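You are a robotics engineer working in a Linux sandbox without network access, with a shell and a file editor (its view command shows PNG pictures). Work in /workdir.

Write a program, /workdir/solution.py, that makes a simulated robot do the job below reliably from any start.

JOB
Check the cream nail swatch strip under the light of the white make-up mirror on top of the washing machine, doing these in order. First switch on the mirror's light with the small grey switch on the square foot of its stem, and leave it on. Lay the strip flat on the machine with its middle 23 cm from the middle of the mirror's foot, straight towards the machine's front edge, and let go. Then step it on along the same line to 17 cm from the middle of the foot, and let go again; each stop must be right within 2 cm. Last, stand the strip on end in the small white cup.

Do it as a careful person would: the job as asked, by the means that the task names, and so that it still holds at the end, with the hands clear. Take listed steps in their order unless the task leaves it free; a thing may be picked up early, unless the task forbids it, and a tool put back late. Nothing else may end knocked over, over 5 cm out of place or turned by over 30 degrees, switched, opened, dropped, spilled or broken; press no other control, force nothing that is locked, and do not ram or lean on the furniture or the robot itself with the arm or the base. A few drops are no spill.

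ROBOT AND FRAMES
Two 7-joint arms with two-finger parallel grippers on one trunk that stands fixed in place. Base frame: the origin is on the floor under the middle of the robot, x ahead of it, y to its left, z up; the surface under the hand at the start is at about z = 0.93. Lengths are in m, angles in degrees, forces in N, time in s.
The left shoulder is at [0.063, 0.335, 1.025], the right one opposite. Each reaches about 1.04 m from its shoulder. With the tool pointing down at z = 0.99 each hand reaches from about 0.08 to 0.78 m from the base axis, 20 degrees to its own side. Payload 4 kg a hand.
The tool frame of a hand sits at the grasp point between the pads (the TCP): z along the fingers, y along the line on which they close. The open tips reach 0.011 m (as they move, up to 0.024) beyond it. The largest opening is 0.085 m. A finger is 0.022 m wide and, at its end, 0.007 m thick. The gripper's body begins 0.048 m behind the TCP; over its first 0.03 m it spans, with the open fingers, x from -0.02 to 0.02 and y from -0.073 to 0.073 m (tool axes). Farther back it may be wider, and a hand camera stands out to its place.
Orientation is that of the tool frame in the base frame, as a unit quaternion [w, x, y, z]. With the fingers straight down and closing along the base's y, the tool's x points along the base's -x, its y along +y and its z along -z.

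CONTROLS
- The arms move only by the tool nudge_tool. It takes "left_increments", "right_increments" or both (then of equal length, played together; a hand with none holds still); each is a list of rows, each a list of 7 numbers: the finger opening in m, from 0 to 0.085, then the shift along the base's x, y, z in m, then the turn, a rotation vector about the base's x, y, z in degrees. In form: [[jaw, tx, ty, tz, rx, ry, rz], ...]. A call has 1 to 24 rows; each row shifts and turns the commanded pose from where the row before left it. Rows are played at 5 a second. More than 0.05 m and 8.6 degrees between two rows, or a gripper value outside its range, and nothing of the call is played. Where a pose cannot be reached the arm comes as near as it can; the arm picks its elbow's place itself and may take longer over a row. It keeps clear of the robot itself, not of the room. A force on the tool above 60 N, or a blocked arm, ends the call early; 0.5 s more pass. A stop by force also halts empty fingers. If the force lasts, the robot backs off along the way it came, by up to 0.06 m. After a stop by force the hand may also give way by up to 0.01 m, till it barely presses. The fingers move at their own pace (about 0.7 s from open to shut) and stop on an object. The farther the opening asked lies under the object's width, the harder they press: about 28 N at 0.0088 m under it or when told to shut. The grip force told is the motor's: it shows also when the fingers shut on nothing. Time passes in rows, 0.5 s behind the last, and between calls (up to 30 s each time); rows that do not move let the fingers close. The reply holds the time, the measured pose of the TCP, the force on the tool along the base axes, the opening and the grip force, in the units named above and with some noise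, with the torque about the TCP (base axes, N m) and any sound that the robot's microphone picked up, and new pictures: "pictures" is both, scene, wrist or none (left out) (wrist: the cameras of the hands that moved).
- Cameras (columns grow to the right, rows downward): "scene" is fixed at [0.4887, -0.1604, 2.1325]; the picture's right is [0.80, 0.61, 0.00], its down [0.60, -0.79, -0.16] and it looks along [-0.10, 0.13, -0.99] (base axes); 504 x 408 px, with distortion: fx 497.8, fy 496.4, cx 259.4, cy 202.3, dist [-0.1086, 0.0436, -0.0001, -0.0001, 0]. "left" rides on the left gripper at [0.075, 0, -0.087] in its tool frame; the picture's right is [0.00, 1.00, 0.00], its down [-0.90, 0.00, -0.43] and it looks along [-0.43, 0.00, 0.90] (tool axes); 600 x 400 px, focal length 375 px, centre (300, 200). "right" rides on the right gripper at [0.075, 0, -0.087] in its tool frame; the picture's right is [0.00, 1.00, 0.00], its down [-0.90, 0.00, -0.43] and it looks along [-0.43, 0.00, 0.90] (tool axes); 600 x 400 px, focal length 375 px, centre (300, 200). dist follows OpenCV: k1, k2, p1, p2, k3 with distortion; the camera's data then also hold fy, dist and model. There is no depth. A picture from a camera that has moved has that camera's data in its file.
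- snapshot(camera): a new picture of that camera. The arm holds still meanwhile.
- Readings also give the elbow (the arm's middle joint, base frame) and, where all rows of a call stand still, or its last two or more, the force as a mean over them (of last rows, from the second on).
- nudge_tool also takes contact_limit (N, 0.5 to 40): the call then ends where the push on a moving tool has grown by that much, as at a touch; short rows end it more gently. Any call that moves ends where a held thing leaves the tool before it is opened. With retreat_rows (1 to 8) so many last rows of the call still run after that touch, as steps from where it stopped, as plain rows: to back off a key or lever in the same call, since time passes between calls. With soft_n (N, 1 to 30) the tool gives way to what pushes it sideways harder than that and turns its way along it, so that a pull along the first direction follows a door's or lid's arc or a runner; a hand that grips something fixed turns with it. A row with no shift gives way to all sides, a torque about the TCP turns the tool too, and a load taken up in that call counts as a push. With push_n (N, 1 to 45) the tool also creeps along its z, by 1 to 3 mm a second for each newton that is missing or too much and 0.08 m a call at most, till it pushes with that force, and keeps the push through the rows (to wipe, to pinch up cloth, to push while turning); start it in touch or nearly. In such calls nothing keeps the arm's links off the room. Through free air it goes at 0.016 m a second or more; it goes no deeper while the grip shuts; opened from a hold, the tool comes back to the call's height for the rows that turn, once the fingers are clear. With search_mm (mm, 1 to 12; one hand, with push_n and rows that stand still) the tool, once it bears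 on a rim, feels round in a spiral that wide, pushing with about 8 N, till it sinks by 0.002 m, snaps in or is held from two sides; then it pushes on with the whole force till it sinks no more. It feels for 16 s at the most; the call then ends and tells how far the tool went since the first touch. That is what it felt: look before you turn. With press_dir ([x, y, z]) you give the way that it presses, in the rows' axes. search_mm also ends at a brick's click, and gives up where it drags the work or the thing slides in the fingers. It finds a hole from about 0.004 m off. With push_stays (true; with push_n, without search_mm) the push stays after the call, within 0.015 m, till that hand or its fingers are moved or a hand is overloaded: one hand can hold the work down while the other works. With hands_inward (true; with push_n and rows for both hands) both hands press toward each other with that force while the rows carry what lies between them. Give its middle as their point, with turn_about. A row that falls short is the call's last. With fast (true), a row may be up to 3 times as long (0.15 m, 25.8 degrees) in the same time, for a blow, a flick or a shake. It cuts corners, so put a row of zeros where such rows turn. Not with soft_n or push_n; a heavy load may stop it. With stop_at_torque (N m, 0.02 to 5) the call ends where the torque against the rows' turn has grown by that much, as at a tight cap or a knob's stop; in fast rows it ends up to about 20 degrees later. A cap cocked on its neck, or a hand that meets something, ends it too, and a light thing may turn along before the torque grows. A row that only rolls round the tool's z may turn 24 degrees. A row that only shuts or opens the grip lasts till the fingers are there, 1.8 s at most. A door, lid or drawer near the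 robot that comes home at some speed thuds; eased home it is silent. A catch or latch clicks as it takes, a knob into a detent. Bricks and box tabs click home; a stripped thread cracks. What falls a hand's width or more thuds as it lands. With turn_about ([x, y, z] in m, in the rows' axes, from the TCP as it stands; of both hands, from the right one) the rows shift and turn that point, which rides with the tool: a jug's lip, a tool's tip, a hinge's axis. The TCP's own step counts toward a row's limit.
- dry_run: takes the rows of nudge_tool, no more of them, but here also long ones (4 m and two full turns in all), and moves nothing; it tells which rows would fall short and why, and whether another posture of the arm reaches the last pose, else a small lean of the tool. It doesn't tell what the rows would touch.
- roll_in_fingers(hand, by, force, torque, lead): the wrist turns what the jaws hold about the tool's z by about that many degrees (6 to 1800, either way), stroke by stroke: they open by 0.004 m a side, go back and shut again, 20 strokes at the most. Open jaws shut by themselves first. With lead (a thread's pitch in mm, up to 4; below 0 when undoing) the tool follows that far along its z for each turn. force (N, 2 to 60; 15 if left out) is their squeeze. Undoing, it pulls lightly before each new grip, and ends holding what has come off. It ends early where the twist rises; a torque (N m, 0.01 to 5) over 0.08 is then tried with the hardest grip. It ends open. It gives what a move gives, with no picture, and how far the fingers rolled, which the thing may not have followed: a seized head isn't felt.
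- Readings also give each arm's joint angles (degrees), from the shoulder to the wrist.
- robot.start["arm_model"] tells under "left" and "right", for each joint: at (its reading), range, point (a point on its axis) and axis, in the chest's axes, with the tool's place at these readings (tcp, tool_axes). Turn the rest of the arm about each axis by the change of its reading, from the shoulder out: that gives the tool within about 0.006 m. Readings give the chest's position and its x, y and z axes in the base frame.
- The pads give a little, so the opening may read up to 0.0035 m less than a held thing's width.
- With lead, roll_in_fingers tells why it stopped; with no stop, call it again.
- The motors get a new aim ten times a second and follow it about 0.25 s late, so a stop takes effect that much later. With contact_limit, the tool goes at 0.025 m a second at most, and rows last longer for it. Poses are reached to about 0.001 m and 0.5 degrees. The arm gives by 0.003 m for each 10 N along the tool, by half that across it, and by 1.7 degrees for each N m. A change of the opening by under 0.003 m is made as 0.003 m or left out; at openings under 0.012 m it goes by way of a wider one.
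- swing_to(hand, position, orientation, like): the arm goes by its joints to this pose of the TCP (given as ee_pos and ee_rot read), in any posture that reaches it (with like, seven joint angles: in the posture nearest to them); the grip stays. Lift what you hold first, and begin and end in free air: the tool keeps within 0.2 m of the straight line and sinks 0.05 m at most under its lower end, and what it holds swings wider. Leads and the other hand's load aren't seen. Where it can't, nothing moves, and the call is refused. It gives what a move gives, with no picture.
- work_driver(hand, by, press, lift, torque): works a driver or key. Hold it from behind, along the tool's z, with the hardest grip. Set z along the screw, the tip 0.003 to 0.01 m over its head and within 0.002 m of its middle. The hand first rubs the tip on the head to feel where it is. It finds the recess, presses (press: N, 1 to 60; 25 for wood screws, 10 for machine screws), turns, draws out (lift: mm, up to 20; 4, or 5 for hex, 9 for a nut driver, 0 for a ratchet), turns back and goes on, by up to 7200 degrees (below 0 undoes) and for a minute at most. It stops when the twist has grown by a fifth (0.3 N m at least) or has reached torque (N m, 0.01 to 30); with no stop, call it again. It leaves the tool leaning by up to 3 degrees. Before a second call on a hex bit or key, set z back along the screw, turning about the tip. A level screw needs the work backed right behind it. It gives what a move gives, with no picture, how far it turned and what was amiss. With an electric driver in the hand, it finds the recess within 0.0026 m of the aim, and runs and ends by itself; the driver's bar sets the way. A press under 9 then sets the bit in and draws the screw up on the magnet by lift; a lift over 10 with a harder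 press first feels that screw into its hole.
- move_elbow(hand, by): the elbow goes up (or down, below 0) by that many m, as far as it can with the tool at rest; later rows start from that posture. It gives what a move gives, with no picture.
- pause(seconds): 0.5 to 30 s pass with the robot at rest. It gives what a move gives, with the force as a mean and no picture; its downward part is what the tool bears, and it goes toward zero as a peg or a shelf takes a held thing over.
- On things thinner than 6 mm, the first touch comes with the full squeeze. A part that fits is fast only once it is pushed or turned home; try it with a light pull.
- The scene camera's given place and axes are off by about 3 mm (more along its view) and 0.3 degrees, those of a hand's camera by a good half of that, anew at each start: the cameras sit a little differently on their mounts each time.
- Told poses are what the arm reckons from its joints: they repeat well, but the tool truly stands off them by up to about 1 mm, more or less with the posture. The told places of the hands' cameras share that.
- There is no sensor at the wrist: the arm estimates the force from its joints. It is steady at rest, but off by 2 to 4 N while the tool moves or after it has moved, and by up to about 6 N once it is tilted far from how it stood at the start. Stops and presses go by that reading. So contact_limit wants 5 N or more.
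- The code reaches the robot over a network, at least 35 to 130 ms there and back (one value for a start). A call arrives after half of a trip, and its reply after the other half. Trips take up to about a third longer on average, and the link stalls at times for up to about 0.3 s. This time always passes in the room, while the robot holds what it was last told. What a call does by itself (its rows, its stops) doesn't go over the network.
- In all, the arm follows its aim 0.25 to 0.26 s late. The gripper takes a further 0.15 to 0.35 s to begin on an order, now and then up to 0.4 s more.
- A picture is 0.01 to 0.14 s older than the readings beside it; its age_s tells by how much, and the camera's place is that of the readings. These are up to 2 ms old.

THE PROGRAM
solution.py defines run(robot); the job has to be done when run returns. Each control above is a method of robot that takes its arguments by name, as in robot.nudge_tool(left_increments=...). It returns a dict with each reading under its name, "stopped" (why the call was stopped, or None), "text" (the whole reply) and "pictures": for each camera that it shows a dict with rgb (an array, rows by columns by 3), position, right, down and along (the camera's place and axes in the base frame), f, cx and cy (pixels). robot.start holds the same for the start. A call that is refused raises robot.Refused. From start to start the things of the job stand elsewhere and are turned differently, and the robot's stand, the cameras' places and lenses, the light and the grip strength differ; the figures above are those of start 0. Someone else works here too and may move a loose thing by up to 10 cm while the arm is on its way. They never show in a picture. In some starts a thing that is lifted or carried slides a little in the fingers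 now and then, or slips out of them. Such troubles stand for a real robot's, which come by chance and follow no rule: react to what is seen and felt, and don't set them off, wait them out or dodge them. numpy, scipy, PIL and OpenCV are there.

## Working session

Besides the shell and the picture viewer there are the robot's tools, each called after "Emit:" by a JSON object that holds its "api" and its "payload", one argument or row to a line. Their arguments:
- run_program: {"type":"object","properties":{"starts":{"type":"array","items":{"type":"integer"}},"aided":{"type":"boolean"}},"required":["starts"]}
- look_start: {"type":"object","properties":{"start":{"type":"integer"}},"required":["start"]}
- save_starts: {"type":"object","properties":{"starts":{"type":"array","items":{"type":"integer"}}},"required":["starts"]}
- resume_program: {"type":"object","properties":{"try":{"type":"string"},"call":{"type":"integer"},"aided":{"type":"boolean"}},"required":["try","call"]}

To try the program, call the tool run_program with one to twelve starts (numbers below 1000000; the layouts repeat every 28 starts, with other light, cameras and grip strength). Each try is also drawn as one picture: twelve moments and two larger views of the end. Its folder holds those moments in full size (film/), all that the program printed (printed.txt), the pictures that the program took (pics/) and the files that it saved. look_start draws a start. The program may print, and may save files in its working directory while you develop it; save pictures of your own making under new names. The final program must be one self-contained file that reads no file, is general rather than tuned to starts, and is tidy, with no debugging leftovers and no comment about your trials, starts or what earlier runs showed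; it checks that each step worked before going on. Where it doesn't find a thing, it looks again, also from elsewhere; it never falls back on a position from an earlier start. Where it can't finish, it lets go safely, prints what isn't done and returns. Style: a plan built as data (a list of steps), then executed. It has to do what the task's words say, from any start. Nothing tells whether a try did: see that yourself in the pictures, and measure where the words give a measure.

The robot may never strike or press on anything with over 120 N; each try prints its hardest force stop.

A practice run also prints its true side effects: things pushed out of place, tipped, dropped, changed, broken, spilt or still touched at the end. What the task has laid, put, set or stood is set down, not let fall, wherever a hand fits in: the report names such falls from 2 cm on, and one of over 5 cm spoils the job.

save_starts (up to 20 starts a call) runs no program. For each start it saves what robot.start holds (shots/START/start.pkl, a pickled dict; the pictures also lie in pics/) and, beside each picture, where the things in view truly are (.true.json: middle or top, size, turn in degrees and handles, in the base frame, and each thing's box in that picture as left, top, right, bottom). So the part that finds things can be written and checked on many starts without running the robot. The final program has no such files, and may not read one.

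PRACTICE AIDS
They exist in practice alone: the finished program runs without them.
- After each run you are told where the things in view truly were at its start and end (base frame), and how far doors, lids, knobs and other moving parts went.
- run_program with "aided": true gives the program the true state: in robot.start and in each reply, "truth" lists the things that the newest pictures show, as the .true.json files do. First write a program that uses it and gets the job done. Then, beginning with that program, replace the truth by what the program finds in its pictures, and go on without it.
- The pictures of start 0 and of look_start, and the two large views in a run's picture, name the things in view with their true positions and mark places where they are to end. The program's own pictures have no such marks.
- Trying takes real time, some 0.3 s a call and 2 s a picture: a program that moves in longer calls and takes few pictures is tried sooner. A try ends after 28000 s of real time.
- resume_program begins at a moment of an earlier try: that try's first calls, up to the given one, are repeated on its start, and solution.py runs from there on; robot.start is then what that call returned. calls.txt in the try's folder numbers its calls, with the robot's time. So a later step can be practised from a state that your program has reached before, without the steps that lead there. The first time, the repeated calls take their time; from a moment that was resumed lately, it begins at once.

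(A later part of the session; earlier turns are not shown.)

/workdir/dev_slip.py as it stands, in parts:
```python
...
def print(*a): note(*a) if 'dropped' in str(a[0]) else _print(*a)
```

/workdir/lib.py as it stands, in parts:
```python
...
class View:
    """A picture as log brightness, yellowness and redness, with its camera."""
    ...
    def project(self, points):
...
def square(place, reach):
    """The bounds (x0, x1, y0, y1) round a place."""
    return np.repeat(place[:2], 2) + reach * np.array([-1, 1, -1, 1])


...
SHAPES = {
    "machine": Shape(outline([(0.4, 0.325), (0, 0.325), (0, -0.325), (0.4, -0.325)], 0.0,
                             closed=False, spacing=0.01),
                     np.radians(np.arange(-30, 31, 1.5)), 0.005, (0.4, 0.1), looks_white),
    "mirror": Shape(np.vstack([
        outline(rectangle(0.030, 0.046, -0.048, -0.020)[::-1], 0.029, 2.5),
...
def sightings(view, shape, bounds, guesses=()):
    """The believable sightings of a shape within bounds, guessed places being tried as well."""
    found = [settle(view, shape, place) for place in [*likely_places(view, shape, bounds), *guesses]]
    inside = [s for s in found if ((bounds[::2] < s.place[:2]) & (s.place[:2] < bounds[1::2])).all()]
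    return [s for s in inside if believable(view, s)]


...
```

Emit:
{"api": "run_program", "payload": {
  "starts": [14009,14010,14011,14012,14013,14014,14015,14016,14017,14018]
}}

```text
start 14009: the program ran to its end; ended at 164 s after 71 calls; force stops 0; side effects: none; picture: runs/032_start14009/film.png
truly, at the start (base frame, m): mirror light switch middle [0.777, -0.159, 0.958], turned to -0.0 degrees (shut 0.0, open 24.0); nail swatch middle [0.516, -0.217, 0.937], turned 90.0 degrees; washer top top [0.625, -0.025, 0.93], turned -90.0 degrees; rinsing cup middle [0.534, 0.099, 0.968], turned 66.0 degrees; gel polish pot middle [0.607, -0.31, 0.939], turned 0.0 degrees; washer soap drawer middle [0.377, 0.191, 0.85], slid to 0.0 (shut 0.0, open 0.2); washer start button middle [0.294, -0.31, 0.84], slid to -0.0 (shut 0.0, open 0.002); washer program dial middle [0.286, -0.02, 0.856], turned to -0.0 degrees (shut 0.0, open 315.0); washer power button middle [0.294, -0.205, 0.84], slid to -0.0 (shut 0.0, open 0.002); lint screen middle [0.45, -0.54, 0.954], turned 0.0 degrees; dryer water tank middle [0.368, -0.482, 0.848], slid to 0.0 (shut 0.0, open 0.2); make-up mirror head middle [0.74, -0.1, 1.13], turned to 0.0 degrees (shut 0.0, open 60.0); make-up mirror lid middle [0.71, -0.162, 0.956], turned to -0.0 degrees (shut 0.0, open 92.0)
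truly, at the end (base frame, m): mirror light switch middle [0.777, -0.157, 0.958], turned to 24.0 degrees (shut 0.0, open 24.0); nail swatch middle [0.535, 0.097, 0.989], turned -171.0 degrees; washer top top [0.625, -0.025, 0.93], turned -90.0 degrees; rinsing cup middle [0.534, 0.099, 0.968], turned 66.0 degrees; lint screen middle [0.45, -0.54, 0.954], turned 0.0 degrees; dryer water tank middle [0.368, -0.482, 0.848], slid to 0.0 (shut 0.0, open 0.2); gel polish pot middle [0.607, -0.31, 0.939], turned 0.0 degrees; lint ball middle [0.42, -0.7, 0.935], turned 150.0 degrees; washer soap drawer middle [0.377, 0.191, 0.85], slid to 0.0 (shut 0.0, open 0.2); water heater dial middle [0.435, 0.748, 0.96], turned to 90.0 degrees (shut 0.0, open 180.0); dryer program dial middle [0.286, -0.695, 0.856], turned to -0.0 degrees (shut 0.0, open 315.0)
truly, parts that move: mirror light switch turns from 0 (shut) to 24 (open) degrees: -0 at the start, -0 to 24 on the way, 24 at the end; washer soap drawer slides from 0 (shut) to 200 (open) mm: 0 at the start, 0 to 0 on the way, 0 at the end; washer start button slides from 0 (shut) to 2 (open) mm: -0 at the start, -0 to -0 on the way, -0 at the end; washer program dial turns from 0 (shut) to 315 (open) degrees: -0 at the start, -0 to -0 on the way, -0 at the end; washer power button slides from 0 (shut) to 2 (open) mm: -0 at the start, -0 to -0 on the way, -0 at the end; dryer water tank slides from 0 (shut) to 200 (open) mm: 0 at the start, 0 to 0 on the way, 0 at the end; make-up mirror head turns from 0 (shut) to 60 (open) degrees: 0 at the start, 0 to 0 on the way, 0 at the end; make-up mirror lid turns from 0 (shut) to 92 (open) degrees: -0 at the start, -0 to -0 on the way, -0 at the end
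Done: switch on the mirror's light
Done: lay the strip 23 cm from the mirror's foot
Done: step the strip on to 17 cm from the mirror's foot
Done: stand the strip on end in the cup

start 14010: the program ran to its end; ended at 168 s after 74 calls; force stops 0; side effects: none; picture: runs/032_start14010/film.png
truly, at the start (base frame, m): mirror light switch middle [0.891, -0.113, 0.958], turned to -0.0 degrees (shut 0.0, open 24.0); nail swatch middle [0.526, -0.194, 0.937], turned 90.0 degrees; washer top top [0.725, -0.025, 0.93], turned -90.0 degrees; rinsing cup middle [0.779, 0.148, 0.968], turned 166.0 degrees; washer power button middle [0.394, -0.205, 0.84], slid to -0.0 (shut 0.0, open 0.002); washer soap drawer middle [0.477, 0.191, 0.85], slid to 0.0 (shut 0.0, open 0.2); washer program dial middle [0.386, -0.02, 0.856], turned to -0.0 degrees (shut 0.0, open 315.0); washer start button middle [0.394, -0.31, 0.84], slid to -0.0 (shut 0.0, open 0.002)
truly, at the end (base frame, m): mirror light switch middle [0.891, -0.111, 0.958], turned to 24.0 degrees (shut 0.0, open 24.0); nail swatch middle [0.782, 0.146, 0.989], turned -130.0 degrees; washer top top [0.725, -0.025, 0.93], turned -90.0 degrees; rinsing cup middle [0.78, 0.148, 0.968], turned 166.0 degrees; lint screen middle [0.55, -0.54, 0.954], turned 0.0 degrees; washer start button middle [0.394, -0.31, 0.84], slid to -0.0 (shut 0.0, open 0.002); dryer water tank middle [0.468, -0.482, 0.848], slid to 0.0 (shut 0.0, open 0.2); washer power button middle [0.394, -0.205, 0.84], slid to -0.0 (shut 0.0, open 0.002); lint ball middle [0.52, -0.7, 0.935], turned 150.0 degrees; washer soap drawer middle [0.477, 0.191, 0.85], slid to 0.0 (shut 0.0, open 0.2); dryer program dial middle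 [0.386, -0.695, 0.856], turned to -0.0 degrees (shut 0.0, open 315.0); lint ball middle [0.49, -0.74, 0.935], turned 0.0 degrees; water heater dial middle [0.535, 0.748, 0.96], turned to 90.0 degrees (shut 0.0, open 180.0)
truly, parts that move: mirror light switch turns from 0 (shut) to 24 (open) degrees: -0 at the start, -0 to 24 on the way, 24 at the end; washer power button slides from 0 (shut) to 2 (open) mm: -0 at the start, -0 to -0 on the way, -0 at the end; washer soap drawer slides from 0 (shut) to 200 (open) mm: 0 at the start, 0 to 0 on the way, 0 at the end; washer program dial turns from 0 (shut) to 315 (open) degrees: -0 at the start, -0 to -0 on the way, -0 at the end; washer start button slides from 0 (shut) to 2 (open) mm: -0 at the start, -0 to -0 on the way, -0 at the end; water heater dial turns from 0 (shut) to 180 (open) degrees: 90 at the start, 90 to 90 on the way, 90 at the end; dryer water tank slides from 0 (shut) to 200 (open) mm: 0 at the start, 0 to 0 on the way, 0 at the end; make-up mirror head turns from 0 (shut) to 60 (open) degrees: 0 at the start, 0 to 0 on the way, 0 at the end
Done: switch on the mirror's light
Done: lay the strip 23 cm from the mirror's foot
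Done: step the strip on to 17 cm from the mirror's foot
Done: stand the strip on end in the cup

start 14011: the program ran to its end; ended at 176 s after 73 calls; force stops 0; side effects: none; picture: runs/032_start14011/film.png
truly, at the start (base frame, m): mirror light switch middle [0.775, 0.012, 0.958], turned to -0.0 degrees (shut 0.0, open 24.0); nail swatch middle [0.418, -0.206, 0.937], turned 90.0 degrees; washer top top [0.675, -0.025, 0.93], turned -90.0 degrees; rinsing cup middle [0.652, 0.167, 0.968], turned -67.0 degrees; washer program dial middle [0.336, -0.02, 0.856], turned to -0.0 degrees (shut 0.0, open 315.0); washer power button middle [0.344, -0.205, 0.84], slid to -0.0 (shut 0.0, open 0.002); washer soap drawer middle [0.427, 0.191, 0.85], slid to 0.0 (shut 0.0, open 0.2); make-up mirror head middle [0.738, 0.071, 1.13], turned to 0.0 degrees (shut 0.0, open 60.0); washer start button middle [0.344, -0.31, 0.84], slid to -0.0 (shut 0.0, open 0.002); make-up mirror lid middle [0.708, 0.009, 0.956], turned to -0.0 degrees (shut 0.0, open 92.0)
truly, at the end (base frame, m): mirror light switch middle [0.775, 0.013, 0.958], turned to 24.0 degrees (shut 0.0, open 24.0); nail swatch middle [0.652, 0.167, 0.989], turned -131.0 degrees; washer top top [0.675, -0.025, 0.93], turned -90.0 degrees; rinsing cup middle [0.652, 0.167, 0.968], turned -67.0 degrees; lint screen middle [0.5, -0.54, 0.954], turned 0.0 degrees; dryer water tank middle [0.418, -0.482, 0.848], slid to 0.0 (shut 0.0, open 0.2); washer soap drawer middle [0.427, 0.191, 0.85], slid to 0.0 (shut 0.0, open 0.2); dryer program dial middle [0.336, -0.695, 0.856], turned to -0.0 degrees (shut 0.0, open 315.0); gel polish pot middle [0.699, -0.31, 0.939], turned 0.0 degrees
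truly, parts that move: mirror light switch turns from 0 (shut) to 24 (open) degrees: -0 at the start, -0 to 24 on the way, 24 at the end; washer program dial turns from 0 (shut) to 315 (open) degrees: -0 at the start, -0 to -0 on the way, -0 at the end; washer power button slides from 0 (shut) to 2 (open) mm: -0 at the start, -0 to -0 on the way, -0 at the end; washer soap drawer slides from 0 (shut) to 200 (open) mm: 0 at the start, 0 to 0 on the way, 0 at the end; make-up mirror head turns from 0 (shut) to 60 (open) degrees: 0 at the start, 0 to 0 on the way, 0 at the end; washer start button slides from 0 (shut) to 2 (open) mm: -0 at the start, -0 to -0 on the way, -0 at the end; make-up mirror lid turns from 0 (shut) to 92 (open) degrees: -0 at the start, -0 to -0 on the way, -0 at the end; dryer water tank slides from 0 (shut) to 200 (open) mm: 0 at the start, 0 to 0 on the way, 0 at the end
Done: switch on the mirror's light
Done: lay the strip 23 cm from the mirror's foot
Done: step the strip on to 17 cm from the mirror's foot
Done: stand the strip on end in the cup

start 14012: the program ran to its end; ended at 163 s after 74 calls; force stops 0; side effects: none; picture: runs/032_start14012/film.png
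truly, at the start (base frame, m): mirror light switch middle [0.712, -0.001, 0.958], turned to -0.0 degrees (shut 0.0, open 24.0); nail swatch middle [0.52, -0.051, 0.937], turned 90.0 degrees; washer top top [0.625, -0.025, 0.93], turned -90.0 degrees; rinsing cup middle [0.461, 0.158, 0.968], turned 123.0 degrees; washer soap drawer middle [0.377, 0.191, 0.85], slid to 0.0 (shut 0.0, open 0.2); washer program dial middle [0.286, -0.02, 0.856], turned to -0.0 degrees (shut 0.0, open 315.0); washer power button middle [0.294, -0.205, 0.84], slid to -0.0 (shut 0.0, open 0.002); make-up mirror head middle [0.675, 0.058, 1.13], turned to 0.0 degrees (shut 0.0, open 60.0); washer start button middle [0.294, -0.31, 0.84], slid to -0.0 (shut 0.0, open 0.002); make-up mirror lid middle [0.645, -0.004, 0.956], turned to -0.0 degrees (shut 0.0, open 92.0); gel polish pot middle [0.611, -0.31, 0.939], turned 0.0 degrees; make-up mirror middle [0.675, 0.032, 1.03], turned 0.0 degrees
truly, at the end (base frame, m): mirror light switch middle [0.712, 0.001, 0.958], turned to 24.0 degrees (shut 0.0, open 24.0); nail swatch middle [0.459, 0.155, 0.989], turned -50.0 degrees; washer top top [0.625, -0.025, 0.93], turned -90.0 degrees; rinsing cup middle [0.461, 0.158, 0.968], turned 123.0 degrees; lint screen middle [0.45, -0.54, 0.954], turned 0.0 degrees; dryer water tank middle [0.368, -0.482, 0.848], slid to 0.0 (shut 0.0, open 0.2); lint ball middle [0.42, -0.7, 0.935], turned 150.0 degrees; gel polish pot middle [0.611, -0.31, 0.939], turned 0.0 degrees; washer soap drawer middle [0.377, 0.191, 0.85], slid to 0.0 (shut 0.0, open 0.2); dryer program dial middle [0.286, -0.695, 0.856], turned to -0.0 degrees (shut 0.0, open 315.0); lint ball middle [0.52, -0.73, 0.935], turned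 100.0 degrees
truly, parts that move: mirror light switch turns from 0 (shut) to 24 (open) degrees: -0 at the start, -0 to 24 on the way, 24 at the end; washer soap drawer slides from 0 (shut) to 200 (open) mm: 0 at the start, 0 to 0 on the way, 0 at the end; washer program dial turns from 0 (shut) to 315 (open) degrees: -0 at the start, -0 to -0 on the way, -0 at the end; washer power button slides from 0 (shut) to 2 (open) mm: -0 at the start, -0 to -0 on the way, -0 at the end; make-up mirror head turns from 0 (shut) to 60 (open) degrees: 0 at the start, 0 to 0 on the way, 0 at the end; washer start button slides from 0 (shut) to 2 (open) mm: -0 at the start, -0 to -0 on the way, -0 at the end; make-up mirror lid turns from 0 (shut) to 92 (open) degrees: -0 at the start, -0 to -0 on the way, -0 at the end; dryer water tank slides from 0 (shut) to 200 (open) mm: 0 at the start, 0 to 0 on the way, 0 at the end
Done: switch on the mirror's light
Done: lay the strip 23 cm from the mirror's foot
Done: step the strip on to 17 cm from the mirror's foot
Done: stand the strip on end in the cup

start 14013: the program ran to its end; ended at 199 s after 90 calls; force stops 0; side effects: none; picture: runs/032_start14013/film.png
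truly, at the start (base frame, m): mirror light switch middle [0.684, -0.096, 0.958], turned to -0.0 degrees (shut 0.0, open 24.0); nail swatch middle [0.633, -0.155, 0.937], turned 90.0 degrees; washer top top [0.675, -0.025, 0.93], turned -90.0 degrees; rinsing cup middle [0.436, 0.208, 0.968], turned 159.0 degrees; make-up mirror head middle [0.647, -0.037, 1.13], turned to 0.0 degrees (shut 0.0, open 60.0); washer power button middle [0.344, -0.205, 0.84], slid to -0.0 (shut 0.0, open 0.002); washer program dial middle [0.336, -0.02, 0.856], turned to -0.0 degrees (shut 0.0, open 315.0); washer soap drawer middle [0.427, 0.191, 0.85], slid to 0.0 (shut 0.0, open 0.2); make-up mirror lid middle [0.617, -0.099, 0.956], turned to -0.0 degrees (shut 0.0, open 92.0); washer start button middle [0.344, -0.31, 0.84], slid to -0.0 (shut 0.0, open 0.002); make-up mirror middle [0.647, -0.063, 1.03], turned 0.0 degrees
truly, at the end (base frame, m): mirror light switch middle [0.684, -0.094, 0.958], turned to 24.0 degrees (shut 0.0, open 24.0); nail swatch middle [0.439, 0.208, 0.989], turned -50.0 degrees; washer top top [0.675, -0.025, 0.93], turned -90.0 degrees; rinsing cup middle [0.436, 0.208, 0.968], turned 159.0 degrees; lint screen middle [0.5, -0.54, 0.954], turned 0.0 degrees; dryer water tank middle [0.418, -0.482, 0.848], slid to 0.0 (shut 0.0, open 0.2); lint ball middle [0.47, -0.7, 0.935], turned 150.0 degrees; washer soap drawer middle [0.427, 0.191, 0.85], slid to 0.0 (shut 0.0, open 0.2); dryer program dial middle [0.336, -0.695, 0.856], turned to -0.0 degrees (shut 0.0, open 315.0); water heater dial middle [0.485, 0.748, 0.96], turned to 90.0 degrees (shut 0.0, open 180.0); lint ball middle [0.57, -0.73, 0.935], turned 100.0 degrees
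truly, parts that move: mirror light switch turns from 0 (shut) to 24 (open) degrees: -0 at the start, -0 to 24 on the way, 24 at the end; make-up mirror head turns from 0 (shut) to 60 (open) degrees: 0 at the start, 0 to 0 on the way, 0 at the end; washer power button slides from 0 (shut) to 2 (open) mm: -0 at the start, -0 to -0 on the way, -0 at the end; washer program dial turns from 0 (shut) to 315 (open) degrees: -0 at the start, -0 to -0 on the way, -0 at the end; washer soap drawer slides from 0 (shut) to 200 (open) mm: 0 at the start, 0 to 0 on the way, 0 at the end; make-up mirror lid turns from 0 (shut) to 92 (open) degrees: -0 at the start, -0 to -0 on the way, -0 at the end; washer start button slides from 0 (shut) to 2 (open) mm: -0 at the start, -0 to -0 on the way, -0 at the end; dryer water tank slides from 0 (shut) to 200 (open) mm: 0 at the start, 0 to 0 on the way, 0 at the end
Done: switch on the mirror's light
Done: lay the strip 23 cm from the mirror's foot
Done: step the strip on to 17 cm from the mirror's foot
Done: stand the strip on end in the cup

start 14014: the program ran to its end; ended at 210 s after 96 calls; force stops 0; side effects: none; picture: runs/032_start14014/film.png
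truly, at the start (base frame, m): mirror light switch middle [0.709, 0.011, 0.958], turned to -0.0 degrees (shut 0.0, open 24.0); nail swatch middle [0.544, -0.283, 0.937], turned 90.0 degrees; washer top top [0.675, -0.025, 0.93], turned -90.0 degrees; rinsing cup middle [0.564, 0.261, 0.968], turned 178.0 degrees; make-up mirror head middle [0.672, 0.07, 1.13], turned to 0.0 degrees (shut 0.0, open 60.0); washer power button middle [0.344, -0.205, 0.84], slid to -0.0 (shut 0.0, open 0.002); washer program dial middle [0.336, -0.02, 0.856], turned to -0.0 degrees (shut 0.0, open 315.0); gel polish pot middle [0.62, -0.215, 0.939], turned 0.0 degrees; washer start button middle [0.344, -0.31, 0.84], slid to -0.0 (shut 0.0, open 0.002); washer soap drawer middle [0.427, 0.191, 0.85], slid to 0.0 (shut 0.0, open 0.2); make-up mirror lid middle [0.642, 0.008, 0.956], turned to -0.0 degrees (shut 0.0, open 92.0); make-up mirror middle [0.672, 0.044, 1.03], turned 0.0 degrees
truly, at the end (base frame, m): mirror light switch middle [0.709, 0.013, 0.958], turned to 24.0 degrees (shut 0.0, open 24.0); nail swatch middle [0.568, 0.262, 0.989], turned -69.0 degrees; washer top top [0.675, -0.025, 0.93], turned -90.0 degrees; rinsing cup middle [0.564, 0.261, 0.968], turned 178.0 degrees; lint screen middle [0.5, -0.54, 0.954], turned 0.0 degrees; dryer water tank middle [0.418, -0.482, 0.848], slid to 0.0 (shut 0.0, open 0.2); make-up mirror head middle [0.672, 0.07, 1.13], turned to 0.0 degrees (shut 0.0, open 60.0); washer soap drawer middle [0.427, 0.191, 0.85], slid to 0.0 (shut 0.0, open 0.2); dryer program dial middle [0.336, -0.695, 0.856], turned to -0.0 degrees (shut 0.0, open 315.0); gel polish pot middle [0.62, -0.215, 0.939], turned 0.0 degrees; washer program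 dial middle [0.336, -0.02, 0.856], turned to -0.0 degrees (shut 0.0, open 315.0)
truly, parts that move: mirror light switch turns from 0 (shut) to 24 (open) degrees: -0 at the start, -0 to 24 on the way, 24 at the end; make-up mirror head turns from 0 (shut) to 60 (open) degrees: 0 at the start, 0 to 0 on the way, 0 at the end; washer power button slides from 0 (shut) to 2 (open) mm: -0 at the start, -0 to -0 on the way, -0 at the end; washer program dial turns from 0 (shut) to 315 (open) degrees: -0 at the start, -0 to -0 on the way, -0 at the end; washer start button slides from 0 (shut) to 2 (open) mm: -0 at the start, -0 to -0 on the way, -0 at the end; washer soap drawer slides from 0 (shut) to 200 (open) mm: 0 at the start, 0 to 0 on the way, 0 at the end; make-up mirror lid turns from 0 (shut) to 92 (open) degrees: -0 at the start, -0 to -0 on the way, -0 at the end; water heater dial turns from 0 (shut) to 180 (open) degrees: 90 at the start, 90 to 90 on the way, 90 at the end
Done: switch on the mirror's light
Done: lay the strip 23 cm from the mirror's foot
Done: step the strip on to 17 cm from the mirror's foot
Done: stand the strip on end in the cup

start 14015: the program ran to its end; ended at 162 s after 74 calls; force stops 0; side effects: none; picture: runs/032_start14015/film.png
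truly, at the start (base frame, m): mirror light switch middle [0.78, -0.113, 0.958], turned to -0.0 degrees (shut 0.0, open 24.0); nail swatch middle [0.526, -0.113, 0.937], turned 90.0 degrees; washer top top [0.675, 0.025, 0.93], turned -90.0 degrees; rinsing cup middle [0.652, 0.18, 0.968], turned 108.0 degrees; washer power button middle [0.344, -0.155, 0.84], slid to -0.0 (shut 0.0, open 0.002); washer start button middle [0.344, -0.26, 0.84], slid to -0.0 (shut 0.0, open 0.002); gel polish pot middle [0.62, -0.223, 0.939], turned 0.0 degrees; washer program dial middle [0.336, 0.03, 0.856], turned to -0.0 degrees (shut 0.0, open 315.0); washer soap drawer middle [0.427, 0.241, 0.85], slid to 0.0 (shut 0.0, open 0.2); make-up mirror head middle [0.743, -0.054, 1.13], turned to 0.0 degrees (shut 0.0, open 60.0); make-up mirror lid middle [0.713, -0.116, 0.956], turned to -0.0 degrees (shut 0.0, open 92.0); dryer water tank middle [0.418, -0.432, 0.848], slid to 0.0 (shut 0.0, open 0.2)
truly, at the end (base frame, m): mirror light switch middle [0.78, -0.112, 0.958], turned to 24.0 degrees (shut 0.0, open 24.0); nail swatch middle [0.653, 0.18, 0.989], turned -129.0 degrees; washer top top [0.675, 0.025, 0.93], turned -90.0 degrees; rinsing cup middle [0.652, 0.18, 0.968], turned 108.0 degrees; lint screen middle [0.5, -0.49, 0.954], turned 0.0 degrees; dryer water tank middle [0.418, -0.432, 0.848], slid to 0.0 (shut 0.0, open 0.2); lint ball middle [0.47, -0.65, 0.935], turned 150.0 degrees; washer soap drawer middle [0.427, 0.241, 0.85], slid to 0.0 (shut 0.0, open 0.2); dryer program dial middle [0.336, -0.645, 0.856], turned to -0.0 degrees (shut 0.0, open 315.0); gel polish pot middle [0.62, -0.223, 0.939], turned 0.0 degrees
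truly, parts that move: mirror light switch turns from 0 (shut) to 24 (open) degrees: -0 at the start, -0 to 24 on the way, 24 at the end; washer power button slides from 0 (shut) to 2 (open) mm: -0 at the start, -0 to -0 on the way, -0 at the end; washer start button slides from 0 (shut) to 2 (open) mm: -0 at the start, -0 to -0 on the way, -0 at the end; washer program dial turns from 0 (shut) to 315 (open) degrees: -0 at the start, -0 to -0 on the way, -0 at the end; washer soap drawer slides from 0 (shut) to 200 (open) mm: 0 at the start, 0 to 0 on the way, 0 at the end; make-up mirror head turns from 0 (shut) to 60 (open) degrees: 0 at the start, 0 to 0 on the way, 0 at the end; make-up mirror lid turns from 0 (shut) to 92 (open) degrees: -0 at the start, -0 to -0 on the way, -0 at the end; dryer water tank slides from 0 (shut) to 200 (open) mm: 0 at the start, 0 to 0 on the way, 0 at the end
Done: switch on the mirror's light
Done: lay the strip 23 cm from the mirror's foot
Done: step the strip on to 17 cm from the mirror's foot
Done: stand the strip on end in the cup

start 14016: the program ran to its end; ended at 642 s after 343 calls; force stops 0; side effects: none; picture: runs/032_start14016/film.png
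truly, at the start (base frame, m): mirror light switch middle [0.766, 0.051, 0.958], turned to -0.0 degrees (shut 0.0, open 24.0); nail swatch middle [0.502, -0.14, 0.937], turned 90.0 degrees; washer top top [0.675, -0.025, 0.93], turned -90.0 degrees; rinsing cup middle [0.786, 0.27, 0.968], turned 167.0 degrees; washer program dial middle [0.336, -0.02, 0.856], turned to -0.0 degrees (shut 0.0, open 315.0); washer soap drawer middle [0.427, 0.191, 0.85], slid to 0.0 (shut 0.0, open 0.2); washer power button middle [0.344, -0.205, 0.84], slid to -0.0 (shut 0.0, open 0.002); make-up mirror head middle [0.729, 0.11, 1.13], turned to 0.0 degrees (shut 0.0, open 60.0); washer start button middle [0.344, -0.31, 0.84], slid to -0.0 (shut 0.0, open 0.002); make-up mirror lid middle [0.699, 0.048, 0.956], turned to -0.0 degrees (shut 0.0, open 92.0)
truly, at the end (base frame, m): mirror light switch middle [0.766, 0.052, 0.958], turned to 23.8 degrees (shut 0.0, open 24.0); nail swatch middle [0.719, 0.255, 0.98], turned -131.0 degrees; washer top top [0.675, -0.025, 0.93], turned -90.0 degrees; rinsing cup middle [0.786, 0.27, 0.968], turned 167.0 degrees; lint screen middle [0.5, -0.54, 0.954], turned 0.0 degrees; dryer water tank middle [0.418, -0.482, 0.848], slid to 0.0 (shut 0.0, open 0.2); lint ball middle [0.47, -0.7, 0.935], turned 150.0 degrees; washer soap drawer middle [0.427, 0.191, 0.85], slid to 0.0 (shut 0.0, open 0.2); lint ball middle [0.44, -0.74, 0.935], turned 0.0 degrees; dryer program dial middle [0.336, -0.695, 0.856], turned to -0.0 degrees (shut 0.0, open 315.0)
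truly, parts that move: mirror light switch turns from 0 (shut) to 24 (open) degrees: -0 at the start, -0 to 24 on the way, 23.8 at the end; washer program dial turns from 0 (shut) to 315 (open) degrees: -0 at the start, -0 to -0 on the way, -0 at the end; washer soap drawer slides from 0 (shut) to 200 (open) mm: 0 at the start, 0 to 0 on the way, 0 at the end; washer power button slides from 0 (shut) to 2 (open) mm: -0 at the start, -0 to -0 on the way, -0 at the end; make-up mirror head turns from 0 (shut) to 60 (open) degrees: 0 at the start, 0 to 0 on the way, 0 at the end; washer start button slides from 0 (shut) to 2 (open) mm: -0 at the start, -0 to -0 on the way, -0 at the end; make-up mirror lid turns from 0 (shut) to 92 (open) degrees: -0 at the start, -0 to -0 on the way, -0 at the end; dryer water tank slides from 0 (shut) to 200 (open) mm: 0 at the start, 0 to 0 on the way, 0 at the end
Done: switch on the mirror's light
Setback while trying to lay the strip 23 cm from the mirror's foot: the strip isn't where it was expected
Done: lay the strip 23 cm from the mirror's foot
Done: step the strip on to 17 cm from the mirror's foot
Setback while trying to stand the strip on end in the cup: stopped in row 4 (left hand): the held thing left the tool; the commanded pose is now the measured one
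Setback while trying to stand the strip on end in the cup: stopped in row 1 (left hand): the held thing left the tool; the commanded pose is now the measured one
Setback while trying to stand the strip on end in the cup: not found: strip
Setback while trying to stand the strip on end in the cup: not found: strip
Setback while trying to stand the strip on end in the cup: not found: strip
Setback while trying to stand the strip on end in the cup: not found: strip
Setback while trying to stand the strip on end in the cup: the strip isn't where it was expected
Setback while trying to stand the strip on end in the cup: the strip isn't where it was expected
Setback while trying to stand the strip on end in the cup: not found: strip
Setback while trying to stand the strip on end in the cup: not found: strip
Not done: stand the strip on end in the cup

start 14017: the program ran to its end; ended at 161 s after 71 calls; force stops 0; side effects: none; picture: runs/032_start14017/film.png
truly, at the start (base frame, m): mirror light switch middle [0.739, -0.021, 0.958], turned to -0.0 degrees (shut 0.0, open 24.0); nail swatch middle [0.348, -0.25, 0.937], turned 90.0 degrees; washer top top [0.625, -0.025, 0.93], turned -90.0 degrees; rinsing cup middle [0.359, 0.081, 0.968], turned 112.0 degrees; gel polish pot middle [0.521, -0.31, 0.939], turned 0.0 degrees; washer power button middle [0.294, -0.205, 0.84], slid to -0.0 (shut 0.0, open 0.002); make-up mirror head middle [0.702, 0.038, 1.13], turned to 0.0 degrees (shut 0.0, open 60.0); washer start button middle [0.294, -0.31, 0.84], slid to -0.0 (shut 0.0, open 0.002); washer soap drawer middle [0.377, 0.191, 0.85], slid to 0.0 (shut 0.0, open 0.2); washer program dial middle [0.286, -0.02, 0.856], turned to -0.0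 degrees (shut 0.0, open 315.0); make-up mirror lid middle [0.672, -0.024, 0.956], turned to -0.0 degrees (shut 0.0, open 92.0)
truly, at the end (base frame, m): mirror light switch middle [0.739, -0.019, 0.958], turned to 24.0 degrees (shut 0.0, open 24.0); nail swatch middle [0.356, 0.087, 0.989], turned 11.0 degrees; washer top top [0.625, -0.025, 0.93], turned -90.0 degrees; rinsing cup middle [0.359, 0.081, 0.968], turned 112.0 degrees; lint screen middle [0.45, -0.54, 0.954], turned 0.0 degrees; gel polish pot middle [0.521, -0.31, 0.939], turned 0.0 degrees; dryer water tank middle [0.368, -0.482, 0.848], slid to 0.0 (shut 0.0, open 0.2); washer power button middle [0.294, -0.205, 0.84], slid to -0.0 (shut 0.0, open 0.002); washer soap drawer middle [0.377, 0.191, 0.85], slid to 0.0 (shut 0.0, open 0.2); dryer program dial middle [0.286, -0.695, 0.856], turned to -0.0 degrees (shut 0.0, open 315.0)
truly, parts that move: mirror light switch turns from 0 (shut) to 24 (open) degrees: -0 at the start, -0 to 24 on the way, 24 at the end; washer power button slides from 0 (shut) to 2 (open) mm: -0 at the start, -0 to -0 on the way, -0 at the end; make-up mirror head turns from 0 (shut) to 60 (open) degrees: 0 at the start, 0 to 0 on the way, 0 at the end; washer start button slides from 0 (shut) to 2 (open) mm: -0 at the start, -0 to -0 on the way, -0 at the end; washer soap drawer slides from 0 (shut) to 200 (open) mm: 0 at the start, 0 to 0 on the way, 0 at the end; washer program dial turns from 0 (shut) to 315 (open) degrees: -0 at the start, -0 to -0 on the way, -0 at the end; make-up mirror lid turns from 0 (shut) to 92 (open) degrees: -0 at the start, -0 to -0 on the way, -0 at the end; dryer water tank slides from 0 (shut) to 200 (open) mm: 0 at the start, 0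 to 0 on the way, 0 at the end
Done: switch on the mirror's light
Done: lay the strip 23 cm from the mirror's foot
Done: step the strip on to 17 cm from the mirror's foot
Done: stand the strip on end in the cup

start 14018: the program ran to its end; ended at 165 s after 71 calls; force stops 0; side effects: none; picture: runs/032_start14018/film.png
truly, at the start (base frame, m): mirror light switch middle [0.793, -0.038, 0.958], turned to -0.0 degrees (shut 0.0, open 24.0); nail swatch middle [0.578, -0.234, 0.937], turned 90.0 degrees; washer top top [0.675, -0.025, 0.93], turned -90.0 degrees; rinsing cup middle [0.378, -0.024, 0.968], turned 135.0 degrees; washer program dial middle [0.336, -0.02, 0.856], turned to -0.0 degrees (shut 0.0, open 315.0); washer soap drawer middle [0.427, 0.191, 0.85], slid to 0.0 (shut 0.0, open 0.2); washer power button middle [0.344, -0.205, 0.84], slid to -0.0 (shut 0.0, open 0.002); make-up mirror head middle [0.756, 0.021, 1.13], turned to 0.0 degrees (shut 0.0, open 60.0); washer start button middle [0.344, -0.31, 0.84], slid to -0.0 (shut 0.0, open 0.002); make-up mirror lid middle [0.726, -0.041, 0.956], turned to -0.0 degrees (shut 0.0, open 92.0)
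truly, at the end (base frame, m): mirror light switch middle [0.793, -0.036, 0.958], turned to 24.0 degrees (shut 0.0, open 24.0); nail swatch middle [0.379, -0.023, 0.989], turned 10.0 degrees; washer top top [0.675, -0.025, 0.93], turned -90.0 degrees; rinsing cup middle [0.378, -0.024, 0.968], turned 134.0 degrees; lint screen middle [0.5, -0.54, 0.954], turned 0.0 degrees; dryer water tank middle [0.418, -0.482, 0.848], slid to 0.0 (shut 0.0, open 0.2); washer power button middle [0.344, -0.205, 0.84], slid to -0.0 (shut 0.0, open 0.002); washer soap drawer middle [0.427, 0.191, 0.85], slid to 0.0 (shut 0.0, open 0.2); dryer program dial middle [0.336, -0.695, 0.856], turned to -0.0 degrees (shut 0.0, open 315.0); gel polish pot middle [0.667, -0.31, 0.939], turned 0.0 degrees
truly, parts that move: mirror light switch turns from 0 (shut) to 24 (open) degrees: -0 at the start, -0 to 24 on the way, 24 at the end; washer program dial turns from 0 (shut) to 315 (open) degrees: -0 at the start, -0 to -0 on the way, -0 at the end; washer soap drawer slides from 0 (shut) to 200 (open) mm: 0 at the start, 0 to 0 on the way, 0 at the end; washer power button slides from 0 (shut) to 2 (open) mm: -0 at the start, -0 to -0 on the way, -0 at the end; make-up mirror head turns from 0 (shut) to 60 (open) degrees: 0 at the start, 0 to 0 on the way, 0 at the end; washer start button slides from 0 (shut) to 2 (open) mm: -0 at the start, -0 to -0 on the way, -0 at the end; make-up mirror lid turns from 0 (shut) to 92 (open) degrees: -0 at the start, -0 to -0 on the way, -0 at the end; dryer water tank slides from 0 (shut) to 200 (open) mm: 0 at the start, 0 to 0 on the way, 0 at the end
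Done: switch on the mirror's light
Done: lay the strip 23 cm from the mirror's foot
Done: step the strip on to 17 cm from the mirror's foot
Done: stand the strip on end in the cup
```

View /workdir/runs/032_start14016/film.png

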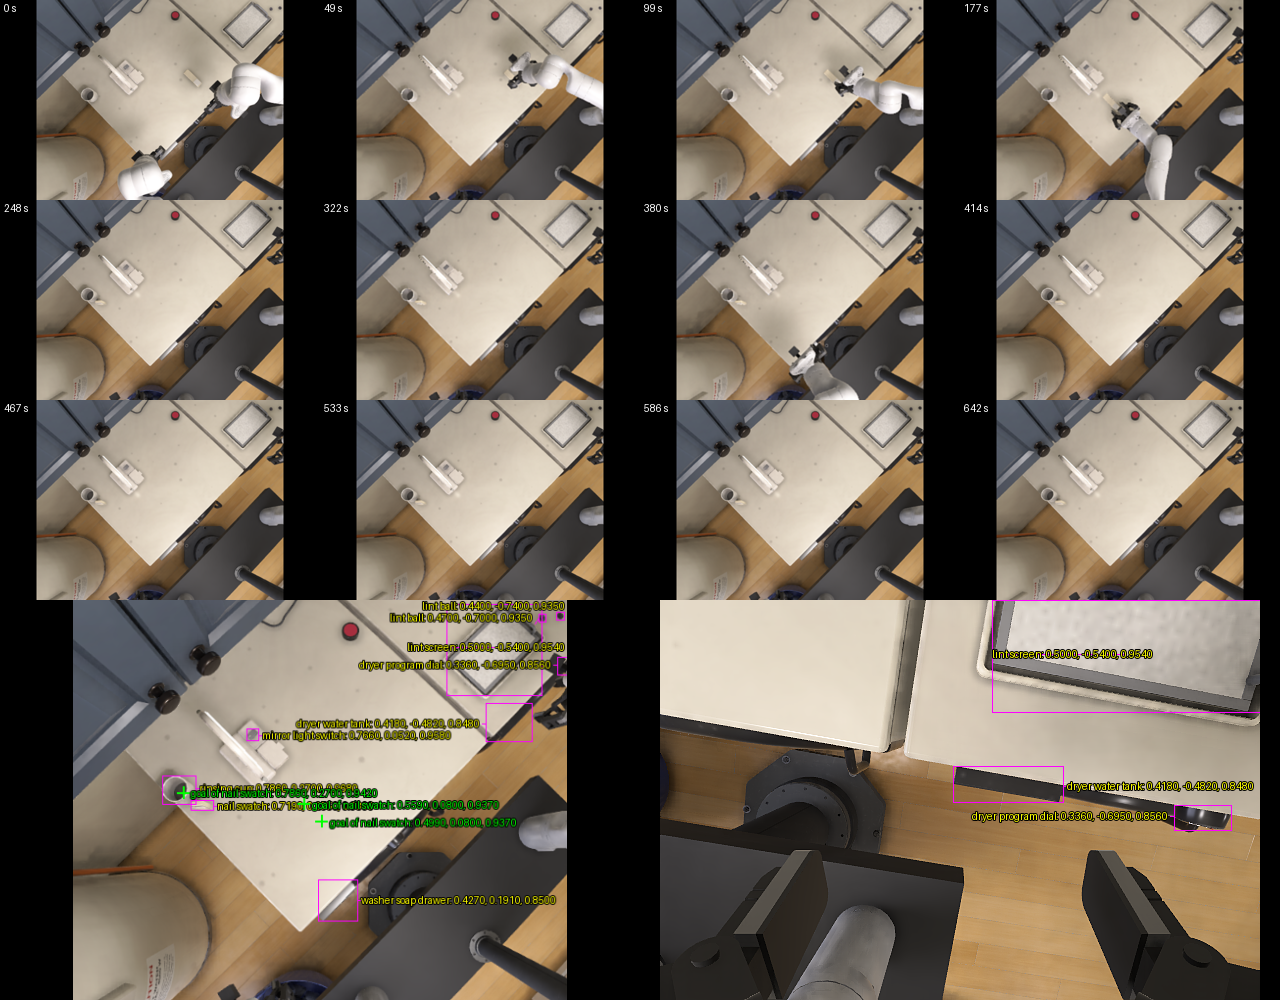

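```bash
cd /workdir && ls runs/032_start14016/pics | grep png | tr '\n' ' ' | sed 's/.png//g' | cut -c1-900; echo; sed -n '14,30p;78,112p' runs/032_start14016/calls.txt | tr '\n' ';'
```

```text
000_left 000_right 000_scene 005_scene 008_right 012_right 018_right 019_scene 022_right 026_scene 027_scene 029_right 032_right 034_right 039_left 042_left 044_left 049_right 053_right 066_right 067_scene 068_scene 071_right 074_right 086_right 087_scene 088_scene 093_left 097_left 107_scene 110_left 113_left 118_scene 121_left 129_scene 130_scene 132_right 134_right 136_right 141_left 143_left 145_left 146_scene 149_scene 151_right 153_right 155_right 159_left 161_left 164_left 167_scene 168_scene 170_right 172_right 174_right 179_left 181_left 183_left 184_scene 187_scene 189_right 191_right 193_right 197_left 199_left 201_left 205_scene 206_scene 208_right 210_right 212_right 217_left 219_left 221_left 222_scene 225_scene 227_right 229_right 231_right 235_left 237_left 239_left 242_scene 243_scene 245_right 247_right 249_right 253_left 256_left 258_left 259_scene 262_scene 264_right 

14 39.7 s snapshot;15 48.7 s nudge_tool;16 48.7 s snapshot;17 51.8 s nudge_tool;18 54.5 s swing_to;19 54.6 s snapshot;20 57.0 s snapshot;21 61.5 s nudge_tool;22 61.5 s snapshot;23 64.8 s nudge_tool;24 64.8 s snapshot;25 67.8 s nudge_tool;26 67.9 s snapshot;27 71.9 s nudge_tool;28 73.8 s swing_to;29 75.9 s nudge_tool;30 76.0 s snapshot;78 180.3 s nudge_tool;79 181.6 s nudge_tool;80 182.9 s nudge_tool;81 184.1 s nudge_tool;82 185.4 s nudge_tool;83 188.5 s nudge_tool;84 189.9 s swing_to;85 191.9 s nudge_tool;86 191.9 s snapshot;87 208.3 s nudge_tool;88 208.3 s snapshot;89 210.5 s nudge_tool;90 214.5 s nudge_tool;91 214.5 s snapshot;92 217.8 s nudge_tool;93 219.2 s nudge_tool;94 220.6 s nudge_tool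;95 220.6 s snapshot;96 225.7 s nudge_tool;97 229.6 s nudge_tool;98 229.6 s snapshot;99 230.8 s nudge_tool;100 234.6 s nudge_tool;101 238.4 s nudge_tool;102 246.2 s swing_to;103 248.2 s nudge_tool;104 248.2 s snapshot;105 250.6 s snapshot;106 255.0 s nudge_tool;107 255.0 s snapshot;108 258.5 s nudge_tool;109 258.6 s snapshot;110 261.6 s nudge_tool;111 261.6 s snapshot;112 265.5 s nudge_tool;
```

```bash
cd /workdir && python - <<'E'
import cv2,numpy as np,json
from lib import *
d='runs/032_start14016/pics/'
def load(n):
    p=json.load(open(d+n+'.json')); p['rgb']=cv2.imread(d+n+'.png')[...,::-1]; return View(p)
t=[]
for n,r in(('129_scene',30),('132_right',50),('134_right',50),('136_right',50),('141_left',60),('143_left',60),('145_left',60)):
    v=load(n); u,w,_=v.project(np.array([[.719,.255,.98]])); u,w=int(u[0]),int(w[0]); im=cv2.copyMakeBorder(cv2.imread(d+n+'.png'),900,900,900,900,0)
    c=im[w+900-r:w+900+r,u+900-r:u+900+r]; c=cv2.resize(c,(250,250),interpolation=cv2.INTER_CUBIC) if c.size else np.zeros((250,250,3),np.uint8); cv2.putText(c,n,(3,14),0,.5,(0,0,255)); t.append(c)
t.append(cv2.resize(cv2.imread(d+'022_right.png')[:,100:500],(250,250)))
cv2.imwrite('m1.png',np.vstack([np.hstack(t[:4]),np.hstack(t[4:])]))
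for n in('005_scene','019_scene','022_right','026_scene','044_left','049_right'):
    v=load(n); print(n,v.eye.round(3),[(s.place.round(3).tolist(),*np.round([s.fit,s.weakest,s.seen],2).tolist()) for s in sightings(v,SHAPES['strip'],np.array([.35,.95,-.4,.29]) if 'scene' in n or 'left' in n else square(np.array([.5,-.14]),.13))])
E
```

```text
005_scene [0.433 0.125 2.081] [([0.5, -0.143, 0.0], 0.72, 0.67, 1.0)]
019_scene [0.433 0.125 2.081] [([0.5, -0.143, 0.0], 0.73, 0.69, 1.0)]
022_right [ 0.537 -0.136  1.174] []
026_scene [0.433 0.125 2.081] [([0.5, -0.143, 0.0], 0.72, 0.67, 1.0)]
044_left [0.323 0.21  1.329] [([0.5, -0.134, 0.01], 0.57, 0.42, 1.0)]
049_right [ 0.481 -0.133  1.177] [([0.503, -0.137, 0.0], 0.72, 0.46, 1.0), ([0.51, -0.137, 0.0], 0.58, 0.04, 1.0)]
```

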